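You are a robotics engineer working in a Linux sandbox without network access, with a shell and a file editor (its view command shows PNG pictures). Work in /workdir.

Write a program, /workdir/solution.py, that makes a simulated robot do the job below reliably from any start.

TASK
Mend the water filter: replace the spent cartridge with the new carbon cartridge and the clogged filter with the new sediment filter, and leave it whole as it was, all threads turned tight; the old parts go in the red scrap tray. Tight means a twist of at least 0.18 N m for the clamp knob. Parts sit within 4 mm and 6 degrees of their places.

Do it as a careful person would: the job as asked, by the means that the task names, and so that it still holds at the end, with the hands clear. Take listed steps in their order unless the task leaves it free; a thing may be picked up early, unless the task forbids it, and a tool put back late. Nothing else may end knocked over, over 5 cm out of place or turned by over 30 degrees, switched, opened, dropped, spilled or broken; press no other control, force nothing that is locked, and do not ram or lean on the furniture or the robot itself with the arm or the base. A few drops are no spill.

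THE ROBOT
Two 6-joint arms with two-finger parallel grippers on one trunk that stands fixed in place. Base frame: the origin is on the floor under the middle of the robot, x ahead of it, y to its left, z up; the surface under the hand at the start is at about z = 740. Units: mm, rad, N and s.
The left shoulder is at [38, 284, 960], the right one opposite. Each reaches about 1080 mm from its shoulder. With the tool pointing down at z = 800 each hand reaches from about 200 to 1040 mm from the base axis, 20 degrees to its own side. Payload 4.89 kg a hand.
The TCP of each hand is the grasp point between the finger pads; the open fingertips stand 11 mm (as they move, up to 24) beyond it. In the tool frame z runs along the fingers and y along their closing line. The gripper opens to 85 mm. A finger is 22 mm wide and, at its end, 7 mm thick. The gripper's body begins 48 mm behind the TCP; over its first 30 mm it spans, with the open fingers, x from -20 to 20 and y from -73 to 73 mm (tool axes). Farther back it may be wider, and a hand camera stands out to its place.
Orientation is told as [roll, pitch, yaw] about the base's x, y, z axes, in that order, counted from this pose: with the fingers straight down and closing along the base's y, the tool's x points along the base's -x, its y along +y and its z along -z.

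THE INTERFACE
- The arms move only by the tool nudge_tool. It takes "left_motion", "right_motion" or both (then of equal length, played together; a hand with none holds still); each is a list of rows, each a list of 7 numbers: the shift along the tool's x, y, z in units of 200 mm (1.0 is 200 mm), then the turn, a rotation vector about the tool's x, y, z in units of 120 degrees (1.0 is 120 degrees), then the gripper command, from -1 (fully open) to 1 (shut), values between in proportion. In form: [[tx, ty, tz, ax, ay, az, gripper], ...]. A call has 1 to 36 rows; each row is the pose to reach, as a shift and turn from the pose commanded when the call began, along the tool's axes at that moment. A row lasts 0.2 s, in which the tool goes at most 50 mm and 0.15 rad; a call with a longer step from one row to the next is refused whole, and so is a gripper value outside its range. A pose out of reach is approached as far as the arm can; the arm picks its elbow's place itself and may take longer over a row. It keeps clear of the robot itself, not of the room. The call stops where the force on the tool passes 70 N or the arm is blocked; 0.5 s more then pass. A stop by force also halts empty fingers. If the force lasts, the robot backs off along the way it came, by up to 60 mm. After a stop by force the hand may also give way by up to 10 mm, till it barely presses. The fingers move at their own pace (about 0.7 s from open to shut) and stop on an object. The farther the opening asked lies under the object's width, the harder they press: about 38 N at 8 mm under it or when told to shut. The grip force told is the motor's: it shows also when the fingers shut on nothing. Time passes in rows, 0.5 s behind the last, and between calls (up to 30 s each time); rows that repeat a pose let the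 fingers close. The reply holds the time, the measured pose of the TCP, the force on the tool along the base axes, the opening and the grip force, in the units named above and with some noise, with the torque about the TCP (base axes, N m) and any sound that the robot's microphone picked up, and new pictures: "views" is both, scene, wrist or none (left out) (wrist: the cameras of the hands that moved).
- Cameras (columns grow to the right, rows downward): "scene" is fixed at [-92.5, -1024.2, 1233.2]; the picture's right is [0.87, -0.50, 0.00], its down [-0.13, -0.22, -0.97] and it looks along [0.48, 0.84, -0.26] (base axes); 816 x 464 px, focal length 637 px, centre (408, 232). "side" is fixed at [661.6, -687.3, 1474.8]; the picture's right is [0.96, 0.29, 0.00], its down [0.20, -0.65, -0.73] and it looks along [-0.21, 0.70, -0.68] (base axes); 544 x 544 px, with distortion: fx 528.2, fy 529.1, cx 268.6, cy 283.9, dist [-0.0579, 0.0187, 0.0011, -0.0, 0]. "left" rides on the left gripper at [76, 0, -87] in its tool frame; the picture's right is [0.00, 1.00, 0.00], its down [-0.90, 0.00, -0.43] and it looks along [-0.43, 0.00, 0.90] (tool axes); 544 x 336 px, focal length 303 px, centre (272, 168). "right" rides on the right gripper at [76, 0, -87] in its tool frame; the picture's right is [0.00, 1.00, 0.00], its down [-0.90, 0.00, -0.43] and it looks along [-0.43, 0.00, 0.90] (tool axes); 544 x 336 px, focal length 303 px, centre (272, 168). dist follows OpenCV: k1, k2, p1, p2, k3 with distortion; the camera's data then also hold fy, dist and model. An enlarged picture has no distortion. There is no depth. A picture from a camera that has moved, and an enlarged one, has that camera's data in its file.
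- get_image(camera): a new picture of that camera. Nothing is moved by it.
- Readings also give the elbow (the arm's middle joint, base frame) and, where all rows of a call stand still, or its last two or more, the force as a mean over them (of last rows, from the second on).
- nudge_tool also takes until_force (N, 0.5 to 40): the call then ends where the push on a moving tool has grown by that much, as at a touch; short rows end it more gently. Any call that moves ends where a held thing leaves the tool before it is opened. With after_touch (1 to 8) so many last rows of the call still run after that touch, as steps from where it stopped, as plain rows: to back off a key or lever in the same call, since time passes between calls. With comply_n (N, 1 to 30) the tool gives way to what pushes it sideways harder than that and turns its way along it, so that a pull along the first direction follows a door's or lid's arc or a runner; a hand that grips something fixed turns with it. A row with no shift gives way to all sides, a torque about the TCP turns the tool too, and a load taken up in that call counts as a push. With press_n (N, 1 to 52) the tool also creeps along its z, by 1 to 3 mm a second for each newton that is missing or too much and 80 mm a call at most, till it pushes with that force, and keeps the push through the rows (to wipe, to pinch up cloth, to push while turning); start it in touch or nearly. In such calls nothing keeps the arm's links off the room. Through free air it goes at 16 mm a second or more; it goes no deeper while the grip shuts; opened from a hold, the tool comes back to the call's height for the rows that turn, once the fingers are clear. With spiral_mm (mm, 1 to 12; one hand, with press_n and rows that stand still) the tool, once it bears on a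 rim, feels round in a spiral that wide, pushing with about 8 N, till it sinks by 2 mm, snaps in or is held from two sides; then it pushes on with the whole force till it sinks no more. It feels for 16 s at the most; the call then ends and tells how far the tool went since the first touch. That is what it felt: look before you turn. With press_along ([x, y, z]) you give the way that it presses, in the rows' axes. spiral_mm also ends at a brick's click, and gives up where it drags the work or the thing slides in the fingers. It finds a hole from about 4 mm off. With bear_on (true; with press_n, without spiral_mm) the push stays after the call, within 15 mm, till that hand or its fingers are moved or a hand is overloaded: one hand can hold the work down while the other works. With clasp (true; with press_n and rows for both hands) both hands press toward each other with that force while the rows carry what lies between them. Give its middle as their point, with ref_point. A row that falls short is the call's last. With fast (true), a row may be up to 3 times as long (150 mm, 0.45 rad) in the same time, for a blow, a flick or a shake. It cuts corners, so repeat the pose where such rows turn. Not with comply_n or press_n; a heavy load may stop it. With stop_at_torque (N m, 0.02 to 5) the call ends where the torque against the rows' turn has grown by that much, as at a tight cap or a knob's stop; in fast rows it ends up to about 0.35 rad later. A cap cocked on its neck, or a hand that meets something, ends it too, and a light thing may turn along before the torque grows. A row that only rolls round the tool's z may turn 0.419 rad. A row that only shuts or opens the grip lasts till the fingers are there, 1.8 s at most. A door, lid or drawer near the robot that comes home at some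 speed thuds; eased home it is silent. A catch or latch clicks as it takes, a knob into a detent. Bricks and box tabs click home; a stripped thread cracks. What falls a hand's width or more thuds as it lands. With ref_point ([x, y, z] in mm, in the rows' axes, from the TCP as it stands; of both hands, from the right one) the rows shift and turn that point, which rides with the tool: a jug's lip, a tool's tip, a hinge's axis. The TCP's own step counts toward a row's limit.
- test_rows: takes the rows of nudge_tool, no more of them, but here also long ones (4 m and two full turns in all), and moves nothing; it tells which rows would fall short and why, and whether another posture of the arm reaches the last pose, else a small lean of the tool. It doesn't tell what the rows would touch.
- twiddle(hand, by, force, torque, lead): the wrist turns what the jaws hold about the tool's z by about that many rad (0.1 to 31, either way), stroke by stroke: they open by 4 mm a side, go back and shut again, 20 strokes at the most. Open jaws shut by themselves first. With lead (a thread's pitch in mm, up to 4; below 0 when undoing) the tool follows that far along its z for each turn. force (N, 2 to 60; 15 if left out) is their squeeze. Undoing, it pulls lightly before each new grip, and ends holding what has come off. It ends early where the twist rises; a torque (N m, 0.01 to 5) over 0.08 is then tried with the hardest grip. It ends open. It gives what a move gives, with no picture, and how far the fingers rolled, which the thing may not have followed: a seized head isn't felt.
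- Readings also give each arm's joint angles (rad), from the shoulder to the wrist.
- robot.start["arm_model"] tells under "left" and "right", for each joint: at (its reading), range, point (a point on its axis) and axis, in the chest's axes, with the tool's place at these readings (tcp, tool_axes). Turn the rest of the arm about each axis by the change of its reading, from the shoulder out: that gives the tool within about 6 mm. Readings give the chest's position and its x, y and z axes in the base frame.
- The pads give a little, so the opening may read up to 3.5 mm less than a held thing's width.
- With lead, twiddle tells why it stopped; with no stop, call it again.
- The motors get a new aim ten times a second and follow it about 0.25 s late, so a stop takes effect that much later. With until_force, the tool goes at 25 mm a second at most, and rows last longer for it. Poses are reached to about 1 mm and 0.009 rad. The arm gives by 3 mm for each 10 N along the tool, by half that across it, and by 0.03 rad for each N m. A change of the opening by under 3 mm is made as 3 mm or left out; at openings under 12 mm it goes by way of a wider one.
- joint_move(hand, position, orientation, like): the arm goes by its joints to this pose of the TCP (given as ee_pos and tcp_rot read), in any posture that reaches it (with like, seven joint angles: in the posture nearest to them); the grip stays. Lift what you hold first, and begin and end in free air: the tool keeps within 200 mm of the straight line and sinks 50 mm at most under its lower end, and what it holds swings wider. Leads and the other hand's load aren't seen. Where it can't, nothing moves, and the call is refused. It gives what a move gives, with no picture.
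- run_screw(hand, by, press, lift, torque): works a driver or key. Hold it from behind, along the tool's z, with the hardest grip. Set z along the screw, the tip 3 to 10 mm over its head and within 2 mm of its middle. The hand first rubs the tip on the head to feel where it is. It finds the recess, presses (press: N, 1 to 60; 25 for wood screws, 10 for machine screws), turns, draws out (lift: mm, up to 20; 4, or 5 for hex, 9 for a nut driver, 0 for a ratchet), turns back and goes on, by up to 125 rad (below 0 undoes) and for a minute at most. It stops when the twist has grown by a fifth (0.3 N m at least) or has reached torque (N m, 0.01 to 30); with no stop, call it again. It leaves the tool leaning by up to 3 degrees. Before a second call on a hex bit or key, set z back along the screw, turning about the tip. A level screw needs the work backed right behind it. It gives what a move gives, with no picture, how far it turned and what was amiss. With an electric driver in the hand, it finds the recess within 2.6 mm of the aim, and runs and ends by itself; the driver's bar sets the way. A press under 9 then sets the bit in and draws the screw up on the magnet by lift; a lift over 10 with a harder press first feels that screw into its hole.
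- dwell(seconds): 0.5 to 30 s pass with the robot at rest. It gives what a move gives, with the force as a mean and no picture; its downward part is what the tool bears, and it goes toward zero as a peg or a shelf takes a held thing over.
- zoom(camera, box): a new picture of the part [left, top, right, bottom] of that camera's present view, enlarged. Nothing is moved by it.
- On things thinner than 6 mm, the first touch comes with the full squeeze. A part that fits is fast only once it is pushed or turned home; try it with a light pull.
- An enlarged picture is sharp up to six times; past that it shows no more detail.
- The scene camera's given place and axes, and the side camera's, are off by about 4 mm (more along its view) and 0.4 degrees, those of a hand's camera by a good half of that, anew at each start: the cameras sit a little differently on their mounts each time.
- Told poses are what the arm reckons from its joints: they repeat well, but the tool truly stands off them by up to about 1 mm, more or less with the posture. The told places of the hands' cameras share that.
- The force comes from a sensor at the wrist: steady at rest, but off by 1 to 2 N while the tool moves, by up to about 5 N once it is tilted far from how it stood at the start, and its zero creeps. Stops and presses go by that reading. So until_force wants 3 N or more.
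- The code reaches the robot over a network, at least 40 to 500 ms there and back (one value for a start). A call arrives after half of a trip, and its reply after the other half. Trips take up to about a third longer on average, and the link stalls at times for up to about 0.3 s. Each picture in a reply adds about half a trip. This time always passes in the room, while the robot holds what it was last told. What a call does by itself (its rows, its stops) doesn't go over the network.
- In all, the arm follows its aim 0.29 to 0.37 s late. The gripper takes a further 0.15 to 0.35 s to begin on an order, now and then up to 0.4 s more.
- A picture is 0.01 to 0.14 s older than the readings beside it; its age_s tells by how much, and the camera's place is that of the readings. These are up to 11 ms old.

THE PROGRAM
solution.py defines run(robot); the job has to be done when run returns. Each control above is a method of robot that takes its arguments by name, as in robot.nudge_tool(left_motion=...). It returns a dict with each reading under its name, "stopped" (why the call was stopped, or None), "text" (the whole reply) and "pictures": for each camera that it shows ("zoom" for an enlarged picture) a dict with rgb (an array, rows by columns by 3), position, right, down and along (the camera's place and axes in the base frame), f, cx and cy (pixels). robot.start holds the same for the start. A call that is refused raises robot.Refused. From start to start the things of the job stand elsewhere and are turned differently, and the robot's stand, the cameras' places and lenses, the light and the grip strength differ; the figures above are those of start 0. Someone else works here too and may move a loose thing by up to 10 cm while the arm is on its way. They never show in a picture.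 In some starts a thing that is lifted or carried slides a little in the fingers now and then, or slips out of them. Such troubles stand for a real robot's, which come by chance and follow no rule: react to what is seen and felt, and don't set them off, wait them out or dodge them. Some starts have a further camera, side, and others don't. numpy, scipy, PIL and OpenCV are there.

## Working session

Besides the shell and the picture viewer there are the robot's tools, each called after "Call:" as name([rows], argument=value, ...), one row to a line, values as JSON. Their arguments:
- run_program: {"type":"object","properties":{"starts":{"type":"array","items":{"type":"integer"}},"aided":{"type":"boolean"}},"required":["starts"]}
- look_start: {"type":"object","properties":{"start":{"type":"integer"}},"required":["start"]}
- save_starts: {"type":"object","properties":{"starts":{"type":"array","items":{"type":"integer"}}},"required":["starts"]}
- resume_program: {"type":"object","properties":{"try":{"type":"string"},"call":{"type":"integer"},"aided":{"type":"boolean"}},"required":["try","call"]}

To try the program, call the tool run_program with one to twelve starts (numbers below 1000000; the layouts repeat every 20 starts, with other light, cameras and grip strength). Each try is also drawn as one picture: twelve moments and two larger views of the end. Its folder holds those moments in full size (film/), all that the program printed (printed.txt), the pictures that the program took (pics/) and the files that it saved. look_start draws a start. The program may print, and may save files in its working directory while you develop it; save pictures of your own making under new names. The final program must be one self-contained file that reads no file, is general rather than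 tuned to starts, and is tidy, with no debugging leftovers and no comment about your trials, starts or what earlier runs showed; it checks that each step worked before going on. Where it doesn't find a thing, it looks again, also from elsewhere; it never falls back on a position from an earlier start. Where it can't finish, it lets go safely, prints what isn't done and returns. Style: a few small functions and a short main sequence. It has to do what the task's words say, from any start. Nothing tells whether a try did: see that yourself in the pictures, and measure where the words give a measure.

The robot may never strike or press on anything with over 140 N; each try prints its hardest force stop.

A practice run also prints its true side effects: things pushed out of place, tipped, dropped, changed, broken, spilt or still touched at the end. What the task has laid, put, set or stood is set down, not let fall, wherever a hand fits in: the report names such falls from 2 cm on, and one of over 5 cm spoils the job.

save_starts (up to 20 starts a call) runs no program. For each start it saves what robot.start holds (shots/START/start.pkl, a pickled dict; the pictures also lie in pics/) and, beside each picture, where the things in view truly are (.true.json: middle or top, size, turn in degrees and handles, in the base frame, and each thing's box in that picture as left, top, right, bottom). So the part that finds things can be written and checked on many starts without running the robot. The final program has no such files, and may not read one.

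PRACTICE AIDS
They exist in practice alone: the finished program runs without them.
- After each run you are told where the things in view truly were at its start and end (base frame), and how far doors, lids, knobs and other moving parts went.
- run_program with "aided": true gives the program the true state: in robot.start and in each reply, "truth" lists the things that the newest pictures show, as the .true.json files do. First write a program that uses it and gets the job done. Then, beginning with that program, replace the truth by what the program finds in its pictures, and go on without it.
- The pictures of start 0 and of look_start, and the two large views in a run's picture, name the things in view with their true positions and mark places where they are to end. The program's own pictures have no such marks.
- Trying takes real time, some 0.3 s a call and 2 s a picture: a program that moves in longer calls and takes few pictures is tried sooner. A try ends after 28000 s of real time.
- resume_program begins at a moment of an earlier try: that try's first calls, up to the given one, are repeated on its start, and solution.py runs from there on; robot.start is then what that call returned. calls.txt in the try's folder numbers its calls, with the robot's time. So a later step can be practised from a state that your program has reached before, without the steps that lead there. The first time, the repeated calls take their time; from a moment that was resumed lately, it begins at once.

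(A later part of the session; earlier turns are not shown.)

```bash
cd /workdir; sed -n 330,900p dev/main.py
```

```text
    finger = np.array([(0, y + 4, 12, 12), (0, y + 5, -6, 12), (0, y + 16, -25, 19), (0, y / 2 + 32, -50, 23), (0, 32, -70, 22)])
    return np.vstack([finger, finger * [1, -1, 1, 1], (0, 0, -68, 20), (82, 0, -98, 28), (55, 0, -105, 18), (-48, 0, -103, 31),
                      [(0, 0, z, 43) for z in (-110, -145, -195, -242, -270)]])


def wrist_balls(side, place, axes):
    """Balls that cover the wrist's joints and the forearm's end, and how much reach the arm has to spare."""
    shoulder = np.array([60, 420 * side, 960])
    last = place - 242 * axes[:, 2]
    bearing = np.arctan2(*(last - shoulder)[1::-1]) + side * np.arcsin(min(134 / apart(last, shoulder), 1))
    out = side * np.array([-np.sin(bearing), np.cos(bearing), 0])
    link = side * unit(np.cross(axes[:, 2], out))
    first = last - 100 * link + 127 * out
    centres = [last - k * link for k in (50, 100, 136)] + [first + k * out for k in (-67, 0, 30)]
    return np.c_[centres, np.full(6, 45)], 805 - np.linalg.norm(first - shoulder)


class Arm:
    def __init__(self, robot, name, side):
        self.robot, self.name, self.side = robot, name, side
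        self.mount, self.opening, self.pitch, self.held, self.hold = np.zeros(6), 85, 0, None, None
        self.read(robot.start)

    def read(self, reply):
        """Takes in the readings, carries the held part along and tells why the call stopped."""
        self.place = np.array(reply[self.name + '_ee_pos'], float)
        self.axes = Rotation.from_euler('xyz', reply[self.name + '_tcp_rot']).as_matrix() @ DOWNWARD
        self.width, self.twist = reply[self.name + '_width'], reply[self.name + '_moment'][2]
        part, stopped = self.held, reply.get('stopped') or ''
        if part and ('left the tool' in stopped or self.width < part.width - 4):
            self.held = None
            raise Trouble(f'the {part.name} slipped out of the fingers')
        if part:
            part.place, part.axes = self.place + self.axes @ self.hold[0], self.axes @ self.hold[1]
        return stopped

    def carry(self, part):
        """Notes how the part lies in the hand; the jaws have centred it between them."""
        self.held, self.hold = part, ((part.place - self.place) @ self.axes * [1, 0, 1], self.axes.T @ part.axes)

    def nudge(self, shift=np.zeros(3), spin=np.zeros(3), rows=1, **options):
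        grip = 1 - 2 * self.opening / 85
        motion = [[*(shift * k / 200).tolist(), *(spin * k / 120).tolist(), grip] for k in np.arange(1, rows + 1) / rows]
        return self.read(self.robot.nudge_tool(**{self.name + '_motion': motion}, views='none', **options))

    def set_opening(self, opening):
        self.opening = min(float(opening), 85)
        self.nudge()

    def twiddle(self, **options):
        return self.read(self.robot.twiddle(hand=self.name, force=30, **options))

    def move(self, place, axes, **options):
        shift = (place - self.place) @ self.axes
        spin = np.degrees(Rotation.from_matrix(self.axes.T @ axes).as_rotvec())
        return self.nudge(shift, spin, int(max(np.linalg.norm(shift) / 40, np.linalg.norm(spin) / 8)) + 1, **options)

    def go(self, place, axes, within=3):
        """Moves through free air and checks the arrival."""
        for _ in range(4):
            if np.linalg.norm(place - self.place) < within and abs(axes - self.axes).max() < within / 150:
                return
            if self.move(place, axes):
                break
        if np.linalg.norm(place - self.place) > 3:
            raise Trouble(f'the {self.name} arm did not get to its place')

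    def feel(self, place, axes, force=5):
        """Moves slowly and straight up or down until something is touched; tells the way that is left."""
        for z in np.linspace(self.place[2], place[2], int(abs(place[2] - self.place[2]) / 45) + 2)[1:]:
            if self.move(at_height(place, z), axes, until_force=force):
                break
        return abs(self.place[2] - place[2])

    def clear_height(self):
        """The height at which the hand and its load pass over everything."""
        return CLEAR_HEIGHT + (np.linalg.norm(self.held.points() - self.place, axis=1).max() if self.held else 40)

    def rise(self):
        if self.place[2] < self.clear_height() - 20 and self.move(at_height(self.place, self.clear_height() - 10), self.axes):
            raise Trouble(f'the {self.name} arm is blocked')

    def travel(self, place, axes):
        """Goes up, across above everything, and down to the place."""
        if apart(place, self.place) > 12 or abs(axes - self.axes).max() > .15:
            self.rise()
            self.go(at_height(place, max(place[2], self.clear_height())), axes)
        self.go(place, axes)

    def picture(self, hidden=()):
        return View(self.robot.get_image(camera=self.name)['pictures'][self.name], self.mount, hidden)

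    def look(self, ignore=()):
        """A picture in which the fingers, the load and the things to ignore are masked."""
        fingers = [corners @ self.axes.T + self.place for corners in finger_corners(self.width)]
        return self.picture(fingers + [thing.points() for thing in (self.held, *ignore) if thing])

    def look_down_on(self, point, height, ignore=()):
        """Takes a picture from above the point, or from as near to there as the arm may go."""
        place = at_height(point, max(height, self.clear_height())) + [(point[2] - height) / 7, 0, 0]
        self.rise()
        self.move(np.clip(place, [260, -350, 0], [800, 350, 1200]), DOWNWARD)
        return self.look(ignore)

    def park(self):
        self.travel(np.array([380, 350 * self.side, 1150]), DOWNWARD)

    def room(self, place, axes, opening, obstacles):
        """The smallest gap around hand and wrist when they come straight down to this pose."""
        balls = hand_balls(opening)
        balls[:, :3] = balls[:, :3] @ axes.T + place
        balls = np.vstack([balls, wrist_balls(self.side, place, axes)[0]])
        gaps = obstacles - balls[:, None, :3]
        gaps[..., 2] = np.minimum(gaps[..., 2], 0)
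        spare = wrist_balls(self.side, at_height(place, CLEAR_HEIGHT + 70), axes)[1]
        return min((np.linalg.norm(gaps, axis=2) - balls[:, 3:]).min(), spare, SIDE_LIMIT - (balls[:, 1] + balls[:, 3]).max())

    def choose(self, poses, opening, obstacles):
        """The pose with the most room, among those that head away from the robot."""
        def merit(pose):
            way = heading(pose[1])
            return abs(way) < 96, min(self.room(*pose, opening, obstacles), 22) - .1 * abs(way + 15 * self.side)
        best = max(poses, key=merit)
        if self.room(*best, opening, obstacles) < -10:
            raise Trouble(f'there is no room for the {self.name} hand')
        return best


# ---------------------------------------------------------------- the job

class Job:
    def __init__(self, robot):
        self.left, self.right = Arm(robot, 'left', 1), Arm(robot, 'right', -1)
        base = np.hstack([prism(circle(35.7), -11, -1.5), prism(rectangle(74.7, 54.7) + [21.7, 0, 0], -42, -14.4)])
        spout = grid(32, 6, 4) + [101, 34, 115]
        rod = circle(4, 4) + UP * (ROD_TIP - TABLE - 42)
        self.filter = Thing('water filter', BLUE, 41, 42, base, turns(6), [spout, rod])
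        self.grey = Tray('grey tray', GREY, 100, 14, prism(rectangle(95, 130), -6, -6), turns(4, 180))
        self.red = Tray('red tray', RED, 75, 30, prism(rectangle(84, 74), -28, 0), turns(4, 180))
        self.spent = Part('spent cartridge', DARK, 46, 75, BASE_TOP + 75, 24, tilt=40)
        self.carbon = Part('carbon cartridge', BLUE, 46, 75, BASE_TOP + 75, 24, tilt=40)
        self.clogged = Part('clogged filter', ORANGE, 46, 42, BASE_TOP + 117, 12)
        self.sediment = Part('sediment filter', WHITE, 46, 42, BASE_TOP + 117, 12)
        self.housing, self.knob = Housing(), Knob()
        self.parts = [self.knob, self.housing, self.clogged, self.spent, self.carbon, self.sediment]

    def seat(self, part):
        return at_height(self.filter.place, part.seat)

    def on_rod(self, part):
        return part.place is not None and apart(part.place, self.filter.place) < 6

    def others(self, part):
        return [other for other in self.parts if other is not part and other.place is not None]

    def obstacles(self, part, place):
        points = np.vstack([thing.points() for thing in (self.filter, self.grey, self.red, *self.others(part))])
        return points[apart(points, place) > 40]

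    def ground(self, points):
        """The points brought down to the table, a tray's floor or the filter's base."""
        raised = 4 * self.grey.covers(points) + 4 * self.red.covers(points) + 30 * self.filter.covers(points)
        return points * [1, 1, 0] + np.multiply.outer(TABLE + raised, UP)

    # Finding things

    def confirm(self, views, thing):
        """Measures the thing where it is thought to be; tells whether it is there."""
        yaws = [yaw @ thing.axes for yaw in (thing.yaws if thing is self.knob else [STRAIGHT])]
        score, place, axes = best_fit(views, thing, thing.place + grid(6, 6, 1.5), yaws, near(thing.place))
        if score > SEEN:
            thing.place, thing.axes = place, axes
        return score > SEEN

    def best_pose(self, views, thing, area):
        area = area[area[:, 0] < 820]
        area = self.ground(area) if thing in self.parts else area * [1, 1, 0] + TABLE * UP
        guesses = [search(views, thing, area + UP * height, yaws) for height, yaws in thing.poses()]
        if thing in self.parts:
            heights = self.seat(thing) + np.outer([0, 8, 16], UP)
            guesses.append(best_fit(views, thing, heights, thing.yaws, near(self.filter.place)))
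        return max(guesses, key=lambda guess: guess[0])

    def find(self, arm, thing):
        """Looks where the thing was last, then over the table; a closer look has to agree."""
        lookouts, area = [np.array([x, y * arm.side, TABLE]) for x in (560, 340, 700) for y in (180, 0, 360)], grid(300, 360, 4)
        if thing.place is not None:
            lookouts, area = sorted([thing.place, *lookouts], key=lambda p: apart(p, thing.place)), grid(180, 180, 4)
        ignore = [part for part in self.others(thing) if thing in self.parts and not self.on_rod(part)]
        for lookout in lookouts:
            view = arm.look_down_on(lookout, TABLE + 380, ignore)
            score, place, _ = self.best_pose([view], thing, lookout + area)
            if score > SEEN:
                views = self.look_at(arm, thing, place, ignore)
                score, again, axes = self.best_pose(views, thing, place + grid(30, 30, 2))
                if score > 1.3 * SEEN and apart(again, place) < 30:
                    thing.place, thing.axes = again, axes
                    if thing in self.parts and all(map(thing.reversed_in, views)):
                        thing.reverse()
                    return
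        raise Trouble(f'the {thing.name} was not found')

    def look_at(self, arm, thing, place, ignore):
        """Near views: of a part from two sides, of anything else past the hand's load."""
        if thing in self.parts:
            return [arm.look_down_on(place + [0, y * arm.side, 0], TABLE + 290, ignore) for y in (-130, 50)]
        aside = np.array([0, 120 * arm.side * (1 if thing is self.filter else -1), 0]) if arm.held else 0
        return [arm.look_down_on(place + aside, TABLE + 330, ignore)]

    def check(self, arm, thing):
        """Measures a tray or the filter again; the parts on the rod go along with the filter."""
        stack = [part for part in self.parts if self.on_rod(part) and part is not arm.held]
        if not self.confirm(self.look_at(arm, thing, thing.place, stack), thing):
            self.find(arm, thing)
        for part in stack:
            part.place = at_height(self.filter.place, part.place[2])

    def calibrate(self, arm):
        """Finds how the camera sits on the hand from views of the housing's lid from all around."""
        for _ in range(3):
            self.find(arm, self.filter)
            lid, views, arm.mount = self.seat(self.housing), [], np.zeros(6)
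            for yaw, offset in ((-90, (0, 0, 110)), (-45, (30, 60, 150)), (0, (0, 0, 100)), (45, (20, -60, 150)), (90, (0, 0, 110))):
                axes = turn(UP * yaw * arm.side) @ DOWNWARD
                arm.move(lid - axes @ offset, axes)
                views.append(arm.look())
            slack = [5, 5, 0, 0, 0, 0, 2, 2, 2, .3, .3, .3]
            lid, _, arm.mount = fit(views, Housing.lid, lid, STRAIGHT, slack, (8, 6, 4, 2.5, 1.5, 1.5))
            self.filter.place = at_height(lid, self.filter.place[2])
            for part in (self.knob, self.housing, self.clogged, self.spent):
                part.place = self.seat(part)
            if self.confirm([arm.look()], self.housing):
                return
        raise Trouble(f'the {arm.name} camera could not be calibrated')

    # Handling parts

    def grasp_pose(self, arm, part):
        """The best pose in which the hand, at its pitch, has the part between the fingers and clears the ground."""
        depth = part.depth if part.upright() or part.lying() else part.height - part.depth
        point, lean = part.place - part.axes[:, 2] * depth, np.radians(arm.pitch)
        back = max(part.bottom() + 3 + 24 * np.cos(lean) + 11 * abs(np.sin(lean)) - point[2], 0) / np.cos(lean)
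        step = 180 if part.lying() else 60 if part is self.knob else 6
        ways = [turn(UP * heading(part.axes)) @ yaw @ pitched(arm.pitch) @ DOWNWARD for yaw in turns(step)]
        return arm.choose([(point - axes[:, 2] * back, axes) for axes in ways], part.width + 22, self.obstacles(part, point))

    def take(self, arm, part):
        """Measures the part from just above it and once more between the fingers, then grips it."""
        place, axes = self.grasp_pose(arm, part)
        arm.opening = min(part.width + 22, 85)
        arm.travel(place + 80 * UP, axes)
        if not self.confirm([arm.look()], part) and part.upright():
            raise Trouble(f'the {part.name} is not where it was')
        place, axes = self.grasp_pose(arm, part)
        arm.travel(place + 80 * UP, axes)
        if arm.feel(place, axes) > 3:
            raise Trouble(f'something is in the way of the fingers at the {part.name}')
        arm.go(place, axes, .5)
        if part.upright() and not self.on_rod(part):
            score, seen, _ = best_fit([arm.look()], part, part.place + grid(2, 2, 2), [part.axes], near(part.place))
            if score < .4 * SEEN:
                raise Trouble(f'the {part.name} is not between the fingers')
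            part.place = seen if score > SEEN else part.place
        arm.set_opening(part.width - 12)
        if not -4 < arm.width - part.width < 6:
            raise Trouble(f'the grip on the {part.name} failed')

    def unscrew(self, arm):
        for _ in range(5):
            if 'come off' in arm.twiddle(by=-31, lead=-THREAD_PITCH):
                self.knob.place = at_height(self.knob.place, ROD_TIP + 15)
                self.knob.axes = arm.axes @ DOWNWARD
                return
        raise Trouble('the clamp knob did not come off')

    def lift(self, arm, part, pitch):
        arm.pitch = pitch
        self.take(arm, part)
        on_rod = self.on_rod(part)
        if on_rod and part is self.knob:
            self.unscrew(arm)
        arm.carry(part)
        if arm.feel(arm.place + UP * (ROD_TIP + 15 - part.bottom() if on_rod else 30), arm.axes, 12) > 5:
            raise Trouble(f'the {part.name} is stuck')

    def measure_slide(self, arm, part):
        """Sees how far the part has slid down in the fingers."""
        places = part.place + np.outer(np.arange(-45, 8), UP)
        score, place, _ = best_fit([arm.picture()], part, places, [part.axes], near(part.place), (1, 1, 3))
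        if score > .6 * SEEN:
            part.place = at_height(part.place, place[2])
        arm.carry(part)

    def put_pose(self, arm, part, spot, yaws):
        """The best pose in which the hand, at its pitch, lets the held part rest on that spot."""
        poses, held = [], (part.points() - arm.place) @ arm.axes
        for yaw in yaws:
            axes = yaw @ pitched(arm.pitch) @ DOWNWARD
            low, high = (held @ axes.T).min(0), (held @ axes.T).max(0)
            poses.append((spot - at_height((low + high) / 2, low[2]), axes))
        return arm.choose(poses, part.width + 14, self.obstacles(part, spot))

    def release(self, arm):
        arm.held = None
        arm.set_opening(max(arm.opening, arm.width + 14))
        arm.feel(arm.place + 45 * UP, arm.axes)
        arm.move(arm.place + 35 * UP, arm.axes)

    def lower(self, arm, part, place, axes, floor):
        """Lowers the part till it touches; tells whether it has come down to that floor."""
        arm.feel(place - 6 * UP, axes)
        if part.bottom() > floor + 4:
            self.measure_slide(arm, part)
        if part.bottom() > floor + 4:
            return False
        part.place = part.place + UP * (floor - part.bottom())
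        return True

    def set_down(self, arm, part, spot, yaws):
        place, axes = self.put_pose(arm, part, spot, yaws)
        arm.travel(place + 95 * UP, axes)
        self.measure_slide(arm, part)
        return self.lower(arm, part, place, axes, spot[2])

    def set_on_tray(self, arm, part, tray):
        """Sets the part on the spot that is farthest from everything else; if that is blocked, on the next."""
        spots = self.ground((grid(45, 75, 15) if tray is self.grey else grid(36, 0, 72)) @ tray.axes.T + tray.place)
        others = np.vstack([thing.points() for thing in (self.filter, *self.others(part))])
        gaps = apart(spots[:, None], others).min(1)
        for _ in range(2):
            spot = spots[gaps.argmax()]
            if self.set_down(arm, part, spot, turns(6)):
                return
            gaps = np.minimum(gaps, 25 + apart(spots, spot) / 3)

    def slip_on(self, arm, part):
        """Lowers the part over the rod; where it catches, it tries again a little to each side."""
        foot = self.seat(part) + UP * (8 * (part is self.knob) - part.height)
        place, axes = self.put_pose(arm, part, foot, turns(6))
        arm.travel(place + UP * (CLEAR_HEIGHT + 10 - foot[2]), axes)
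        self.measure_slide(arm, part)
        for offset in (0, *circle(1.2, 6), *circle(2.4, 10), *circle(3.6, 12)):
            arm.go(at_height(place + offset, arm.place[2] + 4), axes, .4)
            if self.lower(arm, part, place + offset, axes, foot[2]):
                return
        raise Trouble(f'the {part.name} does not go on the rod')

    def tighten(self, arm):
        """Takes the knob by its full height, turns it down and proves the twist with a short turn."""
        knob, arm.held = self.knob, None
        arm.set_opening(knob.width + 10)
        arm.feel(at_height(self.filter.place, knob.place[2] + 4), arm.axes)
        for _ in range(4):
            if 'torque asked' in arm.twiddle(by=18, lead=THREAD_PITCH, torque=TIGHT):
                break
        idle = arm.twist
        arm.set_opening(knob.width - 12)
        for _ in range(6):
            if arm.twist - idle < TIGHT:
                arm.nudge(spin=UP)
        if arm.twist - idle < .85 * TIGHT:
            raise Trouble('the clamp knob is not tight')
        knob.place, knob.axes = self.seat(knob), arm.axes @ DOWNWARD

    def placed(self, part, goal):
        if goal is self.filter:
            return np.linalg.norm(part.place - self.seat(part)) < 3.5
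        return goal.covers(part.points()).all() and part.bottom() < TABLE + 20

    def put(self, arm, part, goal):
        self.check(arm, goal)
        if goal is not self.filter:
            self.set_on_tray(arm, part, goal)
        else:
            self.slip_on(arm, part)
            if part is self.knob:
                self.tighten(arm)
        self.release(arm)

    def turn_over(self, arm, part):
        """One move to right a fallen part: to the bench with its top pointing away, or up by a quarter turn."""
        ahead = turn(UP * BENCH_HEADING)
        ready = apart(part.place, BENCH) < 90 and part.axes[:, 2] @ (ahead[:, 0] - UP) > .9
        self.lift(arm, part, -50 if ready else 0)
        arm.pitch = 40 if ready else 0
        if ready and part.lying():
            return self.put(arm, part, self.grey)
        backward = part.axes[:, 2] @ arm.axes[:, 0] > .9
        arm.travel(at_height(BENCH, arm.clear_height()), DOWNWARD)
        self.set_down(arm, part, BENCH, [turn(UP * 180 * backward) @ ahead])
        self.release(arm)

    def back_off(self, arm):
        """After trouble: sets what the hand still holds on a tray, or lets go of it where it is stuck."""
        if arm.held and arm.feel(at_height(arm.place, arm.clear_height()), arm.axes, 12) < 40:
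            return self.put(arm, arm.held, self.grey if arm is self.left else self.red)
        self.release(arm)

    def recover(self, arm, part, goal):
        """Finds the part again and, unless it is scrap, stands it up."""
        self.back_off(arm)
        self.check(arm, self.filter)
        self.find(arm, part)
        for _ in range(5):
            if part.upright() or goal is self.red:
                return
            self.turn_over(arm, part)
            self.find(arm, part)
        raise Trouble(f'the {part.name} could not be stood up')

    def bring(self, arm, part, goal):
        """Brings the part to a tray or onto the rod and sees that it is there, starting over after trouble."""
        trouble = None
        for _ in range(6):
            try:
                if trouble:
                    self.recover(arm, part, goal)
                    if part is not self.knob and self.placed(part, goal):
                        return
                self.lift(arm, part, part.tilt * part.upright())
                self.put(arm, part, goal)
                if self.confirm([arm.look()], part) and self.placed(part, goal):
                    return
                raise Trouble(f'the {part.name} is not in its place')
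            except Trouble as error:
                trouble = error
        raise trouble

    # The steps of the job

    def survey(self):
        self.left.park()
        self.calibrate(self.right)
        self.find(self.right, self.red)
        self.right.park()
        self.calibrate(self.left)
        for thing in (self.grey, self.carbon, self.sediment):
            self.find(self.left, thing)

    def open_filter(self):
        for part in (self.knob, self.housing):
            self.bring(self.left, part, self.grey)
        self.left.park()

    def scrap_old_parts(self):
        for part in (self.clogged, self.spent):
            self.bring(self.right, part, self.red)
        self.right.park()

    def fit_new_parts(self):
        for part in (self.carbon, self.sediment):
            self.bring(self.left, part, self.filter)

    def close_filter(self):
        for part in (self.housing, self.knob):
            self.bring(self.left, part, self.filter)
        self.left.park()

    def give_up(self):
        for arm in (self.left, self.right):
            with suppress(Trouble):
                self.back_off(arm)
            with suppress(Trouble):
                if arm.held:
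                    arm.feel(at_height(arm.place, TABLE), arm.axes)
                    self.release(arm)
                arm.park()


def run(robot):
    job = Job(robot)
    steps = [job.survey, job.open_filter, job.scrap_old_parts, job.fit_new_parts, job.close_filter]
    try:
        while steps:
            steps[0]()
            steps.pop(0)
        print('The filter is mended.')
    except (Trouble, robot.Refused) as trouble:
        job.give_up()
        print(f'Not done, because {trouble}:', ', '.join(step.__name__.replace('_', ' ') for step in steps))
```

```bash
cd /workdir; cat dev/tail.py; cat dev/t22.py; cat dev/x4.py; ls runs | tail -5; ls runs/021* | head -40
```

```text
# ======================= practice logging =======================
import pickle, time, traceback
LOG, DATA, STATE = [], [], dict(clock=0, truth={})
def log(*a, show=False):
    s = '%6.1f ' % STATE['clock'] + ' '.join(str(np.round(x, 2).tolist()) if isinstance(x, (np.ndarray, float, np.floating)) else str(x) for x in a)
    LOG.append(s)
    if show: print(s)
def wrap(owner, name, after):
    f = getattr(owner, name) if owner else globals()[name]
    def g(*a, **k):
        r = f(*a, **k); after(r, *a, **k); return r
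    setattr(owner, name, g) if owner else globals().__setitem__(name, g)
NAMES = {'housing': 'clear housing', 'red tray': 'red scrap tray'}
def err(thing, place, axes=None):
    t = STATE['truth'].get(NAMES.get(thing.name, thing.name))
    if not t or place is None: return ''
    c = np.array(t['centre'], float)
    if thing.name == 'water filter': c = at_height(c + turn(UP * t['yaw']) @ [-32.5, 0, 0], 782)
    elif axes is not None: c += axes[:, 2] * thing.height / 2
    elif t['tilt'] < 20: c[2] += thing.height / 2
    return 'err %s tilt %s' % ((place - c).round(1).tolist(), t['tilt'])
_read = Arm.read
def read(self, reply):
    STATE['clock'] = reply['clock']
    s = reply.get('stopped')
    if s: log('   stop', self.name, s[:70], np.array(reply[self.name + '_ee_pos']), np.array(reply[self.name + '_force']), show=not any(k in s for k in ('as much as was asked', 'come off', 'torque asked')))
    self.force = np.array(reply[self.name + '_force']); self.twists = getattr(self, 'twists', [])[-8:] + [reply[self.name + '_moment'][2]]
    return _read(self, reply)
Arm.read = read
class Spy:
    def __init__(s, robot): s.r = robot
    def __getattr__(s, k): return getattr(s.r, k)
    def get_image(s, **k):
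        r = s.r.get_image(**k); STATE['truth'] = {t['name']: t for t in r.get('truth') or [] if 'centre' in t}
        q = dict(r['pictures'][k['camera']]); q['rgb'] = cv2.imencode('.png', q['rgb'])[1]
        arm = getattr(STATE['job'], k['camera'])
        DATA.append(dict(tag='', pic=q, truth=r.get('truth'), p=arm.place, R=arm.axes, w=arm.width, mount=arm.mount, cam=k['camera'], fits=[])); return r
def on_refine(r, view, thing, *a, **k):
    DATA[-1]['fits'].append((thing.name, *r)); DATA[-1]['n'] = len(view); DATA[-1]['known'] = {p.name: (p.place, p.axes) for p in (STATE['job'].filter, STATE['job'].grey, STATE['job'].red, *STATE['job'].parts)}; log('  #%d' % (len(DATA) - 1), thing.name, 'q', float(r[0]), r[1], 'ax', r[2][:, 2], err(thing, r[1], r[2]))
wrap(None, 'best_fit', on_refine)
wrap(Job, '__init__', lambda r, j, robot: STATE.update(job=j))
wrap(Job, 'calibrate', lambda r, j, arm: log('mount', arm.name, arm.mount, err(j.filter, j.filter.place)))
wrap(Job, 'find', lambda r, j, arm, t: log('found', t.name, t.place, t.axes[:, 2], err(t, t.place, t.axes)))
wrap(Job, 'take', lambda r, j, arm, t, *a: log('took', t.name, arm.place, 'w', arm.width, 'F', arm.force))
wrap(Job, 'measure_slide', lambda r, j, arm, t: log('  #%d slide' % (len(DATA) - 1), t.name, 'top over tcp', t.place[2] - arm.place[2], 'z', t.place[2], err(t, t.place, t.axes)))
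wrap(Job, 'slip_on', lambda r, j, arm, t: log('on', t.name, t.place - j.seat(t), 'F', arm.force))
wrap(Job, 'tighten', lambda r, j, arm: log('tight', arm.twists, arm.place))
wrap(Job, 'bring', lambda r, j, arm, t, g: log('BROUGHT', t.name, t.place - j.seat(t) if g is j.filter else t.place))
def on_choose(r, arm, poses, opening, obstacles):
    log('  pose', r[0], 'heading', np.degrees(np.arctan2(-r[1][0, 1], r[1][1, 1])), 'room', float(arm.room(*r, opening, obstacles)))
wrap(Arm, 'choose', on_choose)
def trouble_init(self, text): Exception.__init__(self, text); log('TROUBLE', text, show=True)
Trouble.__init__ = trouble_init
_run = run
def run(robot):
    t = time.process_time()
    try: _run(Spy(robot))
    except Exception: log(traceback.format_exc()[-900:], show=True)
    finally:
        log('cpu', time.process_time() - t, 'pics', len(DATA))
        open('log.txt', 'w').write('\n'.join(LOG)); pickle.dump(DATA, open('data.pkl', 'wb'))
import sys; sys.argv=['x','']
exec(open("t20.py").read().rsplit("if __name__",1)[0])
res={}; J.filter.place=np.zeros(3)
for f in sorted(glob.glob('../runs/0[12][056790]_*/data.pkl')):
    if '010_' in f: continue
    for i,d in enumerate(pickle.load(open(f,'rb'))):
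        for t in d['truth'] or []:
            if t['name']=='clamp knob' and t['centre'][2]<765 and d['mount'].any() and d['w']>60 and d['R'][2,2]<-.99 and apart(d['p'],np.array(t['centre']))<130 and d['p'][2]>950:
                V=mk(d,J.knob); top=np.array(t['centre'])+UP*11.5; px=V.project(top+grid(7,7,2))
                if sample(V.free,V.project(top+circle(22))).min()<1: continue
                c=sample(V.rgb,px); res.setdefault(t['tilt']//20*20,[]).append(round(float(contrast(c,c.mean(0)).max()),2))
for k,v in res.items(): print(k,sorted(v))
ims=[]
for run,i,ds in cases():
    if ds[1]['tag'][0]!='housing': continue
    th=J.housing
    for n,(p,a) in ds[1]['known'].items(): TH[n].place,TH[n].axes=p,a
    t=[t for t in ds[-1]['truth'] if t['name']=='clear housing'][0]; c0=np.array(t['centre'],float)
    if t['tilt']<5: continue
    V=[mk(d,th) for d in ds[1:]]; h,yaws=th.poses()[1]
    sc=[(np.mean([agreement(v,th,(c0+a[:,2]*64)[None],a,2)[0] for v in V]),k) for k,a in enumerate(yaws)]
    for q,k in sorted(sc)[-1:]:
      for a in (yaws[k],yaws[(k+30)%60]):
        p,a,_=fit(V,th.fallen,c0+a[:,2]*64,a,(5,5,0,0,0,5)); v=V[1]; L=np.log(v.rgb)@np.float32([-1,0,1])
        inn=sample(L,v.project(p+(circle(23,12)-3*UP)@a.T)); out=np.median(sample(L,v.project(p+circle(52,12))))
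        print(run,[round(agreement(v,th,p[None],a)[0],2) for v in V],'lead',np.round(np.percentile(inn-out,[20,50,80]),2))
    im=cv2.imdecode(ds[2]['pic']['rgb'],1); u=V[1].project(c0); ims.append(cv2.resize(cv2.getRectSubPix(im,(170,170),tuple(map(float,u))),(340,340),interpolation=cv2.INTER_CUBIC))
sheet(ims,4,'/workdir/v.png')

_lift = Job.lift
def lift(self, arm, part, pitch):
    _lift(self, arm, part, pitch)
    if 'rng' not in STATE:
        STATE['rng'] = np.random.default_rng(int(abs(self.filter.place[0]) * 100)); STATE['n'] = 0
        STATE['which'] = STATE['rng'].choice(8, 2, replace=False, p=np.array([3, .5, 2, .5, 3, 2, 2, 2]) / 15); STATE['done'] = []
    rng = STATE['rng']
    key = (part.name, self.on_rod(part) or part.place[2] > 915 and apart(part.place, self.filter.place) < 10)
    order = [('clamp knob', True), ('housing', True), ('clogged filter', True), ('spent cartridge', True), ('carbon cartridge', False), ('sediment filter', False), ('housing', False), ('clamp knob', False)]
    if key in order and order.index(key) in STATE['which'] and key not in STATE['done']:
        STATE['done'].append(key)
        tip = turn(np.append(rng.uniform(-9, 9, 2), 0)) if not key[1] or part is self.knob else STRAIGHT
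        arm.move(arm.place + UP * rng.uniform(35, 90) * (not key[1] or part is self.knob) + (rng.uniform(-8, 8, 3) if key[1] else 0), tip @ arm.axes)
        arm.held = None; arm.set_opening(85); arm.opening = part.width - 12; arm.nudge(rows=4)
        raise Trouble('TEST DROP ' + part.name)
Job.lift = lift
021_start15
021_start19
021_start5
021_start6
021_start9
runs/021_start10:
calls.txt
data.pkl
film
film.png
log.txt
pics
printed.txt
solution.py

runs/021_start12:
calls.txt
data.pkl
film
film.png
log.txt
pics
printed.txt
solution.py

runs/021_start14:
calls.txt
data.pkl
film
film.png
log.txt
pics
printed.txt
solution.py

runs/021_start15:
calls.txt
data.pkl
film
film.png
log.txt
pics
printed.txt
solution.py
```

```bash
cd /workdir; cat dev/t20.py; cat dev/lg.sh; cat dev/sh2.py; cat dev/t14.py
```

```text
# fallen-part benchmark: python3 t20.py partprefix
import sys; want=sys.argv[1]; sys.argv=['x']
exec(open('sh2.py').read().split("if __name__")[0])
import glob
from multiprocessing import Pool
NM={'housing':'clear housing'}
def cases():
    for f in sorted(glob.glob('../runs/02[01]_*/data.pkl')):
        D=pickle.load(open(f,'rb'))
        for i,d in enumerate(D):
            if d['tag'] and d['tag'][1]=='far2' and d['tag'][0].startswith(want): yield f.split('/')[2],i,D[i-1:i+3]
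def mk(d,th):
    pic=dict(d['pic']); pic['rgb']=cv2.imdecode(pic['rgb'],1); hid=[k@d['R'].T+d['p'] for k in finger_corners(d['w'])]
    for t in d['truth']:
        for p in J.parts:
            if NM.get(p.name,p.name)==t['name'] and p is not th and t['tilt']<5 and apart(np.array(t['centre']),J.filter.place)>8: hid.append(p.body+t['centre']+UP*p.height/2)
    return View(pic,d['mount'],hid)
def one(c):
    run,i,ds=c; th=TH[ds[1]['tag'][0]]
    for n,(p,a) in ds[1]['known'].items(): TH[n].place,TH[n].axes=p,a
    t=[t for t in ds[-1]['truth'] or [] if t['name']==NM.get(th.name,th.name)]
    if not t or len(ds)<4: return ''
    t=t[0]; c0=np.array(t['centre'],float)
    if c0[2]<700 or c0[0]>830: return ''
    V=[mk(d,th) for d in ds]; s='%s:%d %s tilt %3d'%(run,i,c0.astype(int).tolist(),t['tilt'])
    for views,area in ((V[1:2],grid(170,170,4)+at_height(c0,TABLE)+[21,33,0]),(V[2:],grid(30+th.height/2*(th.height>60),30+th.height/2*(th.height>60),2+(th.height>60))+at_height(c0,TABLE))):
        s+=' |'; area=J.ground(area)
        g=[]
        for h,yaws in th.poses():
            q,p,a=search(views,th,area+UP*h,yaws); s+=' %.2f(%.0f)'%(q,np.linalg.norm(p-a[:,2]*th.height/2-c0)); g.append((q,p,a))
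    _,th.place,th.axes=max(g,key=lambda x:x[0]); s+=' rev %s'%[bool(th.reversed_in(v)) for v in views]
    if all(map(th.reversed_in,views)): th.reverse()
    im=cv2.imdecode(ds[2]['pic']['rgb'],1); im=cv2.resize(im,None,fx=2,fy=2); draw(im,V[2],th.edges(th.axes),th.place,th.axes,s=2); cv2.circle(im,tuple((V[2].project(th.place)*2).astype(int).tolist()),4,(255,0,0),-1)
    cv2.imwrite('/tmp/f_%s_%s.png'%(th.name[:4],run),cv2.getRectSubPix(im,(300,300),tuple(map(float,V[2].project(c0)*2)))[...,::-1])
    return s
if __name__=='__main__':
    with Pool(2) as P:
        for s in P.map(one,list(cases())):
            if s: print(s)
# lg.sh run t0 t1
awk -v a=$2 -v b=$3 '$1>=a && $1<=b' /workdir/runs/$1/log.txt | sed 's/ax \[-\?0.0, -\?0.0, 1.0\] //; s/ tilt 0//; s/stopped in row . (.* hand): the force on the tool changed by as mu[a-z]*/touch/; s/  */ /g' | cut -c1-150
# python3 sh2.py cols scale run:idx,idx   -> v.png with the fits drawn
import sys,pickle; sys.path.insert(0,'/workdir')
from tools import *
exec(open('/workdir/dev/main.py').read())
class R: start=start(0)
J=Job(R); TH={t.name:t for t in (J.filter,J.grey,J.red,*J.parts)}
def load_view(d):
    pic=dict(d['pic']); pic['rgb']=cv2.imdecode(pic['rgb'],1)
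    return View(pic,d['mount'],[c@d['R'].T+d['p'] for c in finger_corners(d['w'])]),pic['rgb'].copy()
def draw(im,V,shape,c,M,col=(0,255,0),s=1):
    for u in V.outline(shape,c[None],M)[2]: cv2.circle(im,tuple(((u+.5)*s*16-8).astype(int).tolist()),9,col,-1,cv2.LINE_AA,4)
if __name__=='__main__':
  ims=[]; s=float(sys.argv[2])
  for a in sys.argv[3:]:
    r,idx=a.split(':'); D=pickle.load(open(f'/workdir/runs/{r}/data.pkl','rb'))
    for i in idx.split(','):
        d=D[int(i)]; V,im=load_view(d); im=cv2.resize(im,None,fx=s,fy=s,interpolation=cv2.INTER_CUBIC)
        if d['fits']:
            n,q,c,M=max(d['fits'],key=lambda f:f[1]); draw(im,V,TH[n].edges(M),c,M,s=s); cv2.putText(im,'%s %s %.2f'%(i,n,q),(5,15),0,.5,(255,255,0))
        ims.append(im)
  sheet(ims,int(sys.argv[1]),'/workdir/v.png')
# replay logged looks with the present vision code: python3 t14.py pattern
import sys; pat=sys.argv[1]; sys.argv=['x']
exec(open('sh2.py').read().split("if __name__")[0])
import glob
from collections import defaultdict
NM={'housing':'clear housing','red tray':'red scrap tray'}
rng=np.random.default_rng(0); res=defaultdict(list); bad=[]
def true(th,T):
    t=T.get(NM.get(th.name,th.name))
    if not t or t['tilt']>3: return None,None
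    c=np.array(t['centre'],float); M=turn(UP*t['yaw'])
    if th is J.filter: return at_height(c+M@[-32.5,0,0],782),M
    return c+UP*th.height/2,M
for f in sorted(glob.glob(f'../runs/{pat}/data.pkl')):
    for i,d in enumerate(pickle.load(open(f,'rb'))[:75]):
        T={t['name']:t for t in d['truth'] or []}
        if not d['fits']: continue
        n,q,c,M=d['fits'][0]; th=TH[n]; c0,M0=true(th,T)
        if c0 is None or not d['mount'].any(): continue
        if th is J.knob: M0=M0@turn(UP*30)
        pic=dict(d['pic']); pic['rgb']=cv2.imdecode(pic['rgb'],1); hid=[k@d['R'].T+d['p'] for k in finger_corners(d['w'])]
        held=d['w']<59 and any(true(p,T)[0] is not None and np.linalg.norm(true(p,T)[0]-d['p'])<35 and abs(p.width-d['w'])<3 for p in J.parts)
        if th not in J.parts:
            for p in J.parts:
                a,_=true(p,T)
                if a is not None and (np.linalg.norm(a-d['p'])<35 or th is J.filter and apart(a,c0)<6): hid.append(p.body+a)
        V=View(pic,d['mount'],hid); id=f.split('start')[1][:2]+':%d'%i
        if len(d['fits'])==2 and th in J.parts:
            q,p,_=search([V],th,grid(300,400,4)+[560,160*np.sign(c0[1]),c0[2]],th.yaws); res[n[:7]+' search'].append((q,0,apart(p,c0)))
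        elif th in J.parts and held:
            e=c0+UP*rng.uniform(0,40); q,p,_=best_fit([View(pic,d['mount'],[])],th,e+np.outer(np.arange(-45,8),UP),[M],near(e),(1,1,3)); res[n[:7]+' slide'].append((q,0,abs(p[2]-c0[2])))
        else:
            kind=n[:7]+(' grasp' if np.linalg.norm(d['p']-c0)<40 else ' held' if held else ' hover')+(' rod' if c0[2]-th.height>760 else '')
            if 'grasp rod' in kind: continue
            def best(e): return best_fit([V],th,e+grid(6,6,1.5),[M0@y for y in (th.yaws if th is J.knob else [STRAIGHT])],near(e))
            a=rng.uniform(0,6.3); w=np.array([np.cos(a),np.sin(a),0]); q,p,_=best(c0+w); res[kind].append((q,best(c0+rng.uniform(20,60)*w)[0],apart(p,c0)))
        r=list(res.values())
        if q<.3 and 'grey' not in n: bad.append('%s %s %.2f'%(id,n[:5],q))
for k,r in sorted(res.items()):
    r=np.array(r); print('%-18s %2d  q %.2f %.2f | false %.2f  err %.1f %.1f'%(k,len(r),r[:,0].min(),np.median(r[:,0]),r[:,1].max(),np.median(r[:,2]),r[:,2].max()))
print(bad)
```

```bash
cd /workdir; grep -n "TROUBLE\|found\|BROUGHT" runs/021_start12/log.txt | cut -c1-170
```

```text
3:   9.6 found water filter [579.7, -19.31, 782.0] [0.0, 0.0, 1.0] err [2.2, 1.6, 0.0] tilt 0
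8:  34.7 found red tray [599.79, -303.66, 770.0] [0.0, 0.0, 1.0] err [-0.2, -2.7, 0.0] tilt 0
11:  45.4 found water filter [578.1, -21.3, 782.0] [0.0, 0.0, 1.0] err [0.6, -0.4, 0.0] tilt 0
16:  70.1 found grey tray [621.73, 233.8, 754.0] [0.0, 0.0, 1.0] err [2.7, 0.8, 0.0] tilt 0
23:  78.7 found carbon cartridge [529.54, 217.38, 819.0] [0.0, 0.0, 1.0] err [0.5, 0.4, 0.5] tilt 0
30:  88.2 found sediment filter [558.83, 302.54, 786.0] [0.0, 0.0, 1.0] err [-0.2, 0.5, 0.0] tilt 0
42: 332.8 BROUGHT clamp knob [695.51, 209.1, 767.03]
53: 379.9 BROUGHT housing [617.44, 220.84, 872.15]
64: 431.2 BROUGHT clogged filter [613.04, -338.06, 786.17]
69: 466.5 TROUBLE TEST DROP spent cartridge
95: 513.3 found spent cartridge [622.99, -358.91, 767.0] [0.96, 0.27, 0.0] err [516.9, -573.2, 699.0] tilt 90
100: 524.0 TROUBLE something is in the way of the fingers at the spent cartridge
108: 544.8 found spent cartridge [622.78, -358.2, 767.0] [0.96, 0.28, 0.0] err [516.8, -572.7, 699.0] tilt 90
113: 556.3 TROUBLE something is in the way of the fingers at the spent cartridge
121: 576.9 found spent cartridge [622.97, -358.28, 767.0] [0.96, 0.28, 0.0] err [516.9, -572.7, 699.0] tilt 90
126: 587.1 TROUBLE something is in the way of the fingers at the spent cartridge
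134: 607.6 found spent cartridge [623.03, -359.05, 767.0] [0.96, 0.29, 0.0] err [517.1, -573.8, 699.0] tilt 90
139: 618.1 TROUBLE something is in the way of the fingers at the spent cartridge
147: 638.8 found spent cartridge [623.21, -356.16, 767.0] [0.93, 0.36, 0.0] err [518.2, -573.6, 699.0] tilt 90
148: 638.8 BROUGHT spent cartridge [623.21, -356.16, 767.0]
161: 696.3 BROUGHT carbon cartridge [-0.3, -0.42, 0.1]
174: 745.8 BROUGHT sediment filter [-1.57, 0.66, 0.09]
202: 834.0 BROUGHT housing [-0.35, -0.94, 0.2]
207: 852.5 TROUBLE the clamp knob is not between the fingers
215: 873.9 found clamp knob [631.76, 241.75, 767.0] [0.0, 0.0, 1.0] err [1.8, 0.8, 0.5] tilt 0
221: 901.5 TROUBLE TEST DROP clamp knob
229: 921.8 found clamp knob [579.6, 206.61, 767.0] [0.0, 0.0, 1.0] err [-0.4, -0.4, 0.5] tilt 180
245:1188.0 TROUBLE the clamp knob is not tight
253:1203.4 found clamp knob [645.07, 41.54, 755.5] [-0.42, -0.91, 0.0] err [0.9, -1.0, 0.5] tilt 90
254:1203.4 TROUBLE there is no room for the left hand
262:1221.1 found clamp knob [644.94, 41.71, 755.5] [-0.45, -0.89, 0.0] err [1.2, -1.0, 0.5] tilt 90
263:1221.1 TROUBLE there is no room for the left hand
271:1238.7 found clamp knob [644.7, 41.41, 755.5] [-0.37, -0.93, 0.0] err [-0.1, -0.9, 0.5] tilt 90
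272:1238.7 TROUBLE there is no room for the left hand
273:1253.3 TROUBLE the left arm did not get to its place
```

```bash
cd /workdir; sh dev/lg.sh 021_start12 495 514; sh dev/lg.sh 021_start12 905 960; cd dev; grep -o "#[0-9]* spent.*" ../runs/021_start12/log.txt | sed -n '1,40p' | tail -8 | cut -c1-80
```

```text
 498.2 #46 spent cartridge q 0.2 [564.83, -128.75, 815.0] err [494.8, -332.8, 709.5] tilt 90
 498.2 #46 spent cartridge q 0.48 [591.84, -150.82, 763.0] ax [0.98, 0.17, 0.0] err [484.9, -361.3, 695.0] tilt 90
 498.2 #46 spent cartridge q -0.17 [576.77, -21.9, 853.0] err [506.8, -225.9, 747.5] tilt 90
 504.1 #48 spent cartridge q 0.07 [605.56, -147.22, 815.0] err [535.6, -351.2, 709.5] tilt 90
 504.1 #48 spent cartridge q 0.19 [565.96, -141.55, 763.0] ax [0.96, -0.27, 0.0] err [459.8, -335.5, 695.0] tilt 90
 504.1 #48 spent cartridge q -0.03 [577.37, -22.09, 861.0] err [507.4, -226.1, 755.5] tilt 90
 507.6 #49 spent cartridge q 0.31 [552.5, -46.71, 845.0] err [482.5, -250.7, 739.5] tilt 90
 507.6 #49 spent cartridge q 0.55 [620.86, -355.68, 767.0] ax [0.92, 0.38, 0.0] err [516.2, -574.1, 699.0] tilt 90
 507.6 #49 spent cartridge q -0.09 [576.91, -23.48, 845.0] err [506.9, -227.5, 739.5] tilt 90
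 513.3 #51 spent cartridge q 0.08 [604.67, -337.5, 819.0] err [534.7, -541.5, 713.5] tilt 90
 513.3 #51 spent cartridge q 0.43 [622.99, -358.91, 767.0] ax [0.96, 0.27, 0.0] err [516.9, -573.2, 699.0] tilt 90
 513.3 #51 spent cartridge q 0.0 [576.87, -22.91, 845.0] err [506.9, -226.9, 739.5] tilt 90
 513.3 found spent cartridge [622.99, -358.91, 767.0] [0.96, 0.27, 0.0] err [516.9, -573.2, 699.0] tilt 90
 513.3 pose [599.9, -365.47, 770.9] heading 15.87 room -7.04
 912.2 #100 water filter q 0.45 [577.66, -20.64, 782.0] err [0.2, 0.3, 0.0]
 915.3 #101 clamp knob q 0.66 [579.47, 208.05, 767.0] err [-0.5, 1.1, 0.5] tilt 180
 915.3 #101 clamp knob q 0.59 [575.48, 212.7, 759.5] ax [-0.7, 0.71, 0.0] err [3.5, -2.5, 4.5] tilt 180
 915.3 #101 clamp knob q 0.07 [579.31, -20.11, 929.0] err [-0.7, -227.1, 162.5] tilt 180
 921.8 #103 clamp knob q 0.7 [579.6, 206.61, 767.0] err [-0.4, -0.4, 0.5] tilt 180
 921.8 #103 clamp knob q 0.44 [574.87, 213.63, 759.5] ax [-0.53, 0.85, 0.0] err [1.0, -3.1, 4.5] tilt 180
 921.8 #103 clamp knob q 0.06 [576.33, -19.53, 937.0] err [-3.7, -226.5, 170.5] tilt 180
 921.8 found clamp knob [579.6, 206.61, 767.0] [0.0, 0.0, 1.0] err [-0.4, -0.4, 0.5] tilt 180
 921.8 pose [579.6, 206.61, 771.0] heading -56.86 room 20.28
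 928.9 #104 clamp knob q 0.69 [579.56, 208.58, 767.0] err [-0.4, 1.6, 0.5] tilt 180
 928.9 pose [579.56, 208.58, 771.0] heading -65.6 room 24.89
 941.0 #105 clamp knob q 0.27 [578.99, 208.79, 767.0] err [-1.0, 1.8, 0.5] tilt 180
 943.4 took clamp knob [579.5, 208.2, 771.2] w 34.1 F [0.1, 0.0, 0.1]
 950.5 #106 water filter q 0.5 [578.49, -21.35, 782.0] err [1.0, -0.4, 0.0]
 950.5 pose [579.11, -21.5, 933.32] heading -12.0 room 43.18
 952.9 #107 clamp knob q 0.23 [578.48, -22.51, 982.35] err [-1.5, -0.5, -1.2] tilt 180
 952.9 #107 slide clamp knob top over tcp -4.95 z 982.35 err [-2.2, -0.2, -1.2] tilt 180
#57 spent cartridge q 0.31 [620.63, -357.1, 767.0] ax [0.96, 0.29, 0.0] err [514
#59 spent cartridge q 0.18 [648.05, -344.75, 819.0] ax [0.0, 0.0, 1.0] err [578.
#59 spent cartridge q 0.45 [617.34, -350.08, 767.0] ax [0.94, 0.35, 0.0] err [51
#59 spent cartridge q -0.06 [577.38, -20.89, 861.0] ax [0.0, 0.0, 1.0] err [507.
#61 spent cartridge q 0.09 [644.93, -342.15, 819.0] ax [0.0, 0.0, 1.0] err [574.
#61 spent cartridge q 0.46 [622.97, -358.28, 767.0] ax [0.96, 0.28, 0.0] err [51
#61 spent cartridge q 0.02 [577.66, -22.44, 845.0] ax [0.0, 0.0, 1.0] err [507.7
#62 spent cartridge q 0.19 [620.96, -357.99, 767.0] ax [0.95, 0.3, 0.0] err [515
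```

```bash
cd /workdir/dev; python3 sh2.py 3 1 021_start12:49,50,51,101,102,103
```

```text
(no output)
```

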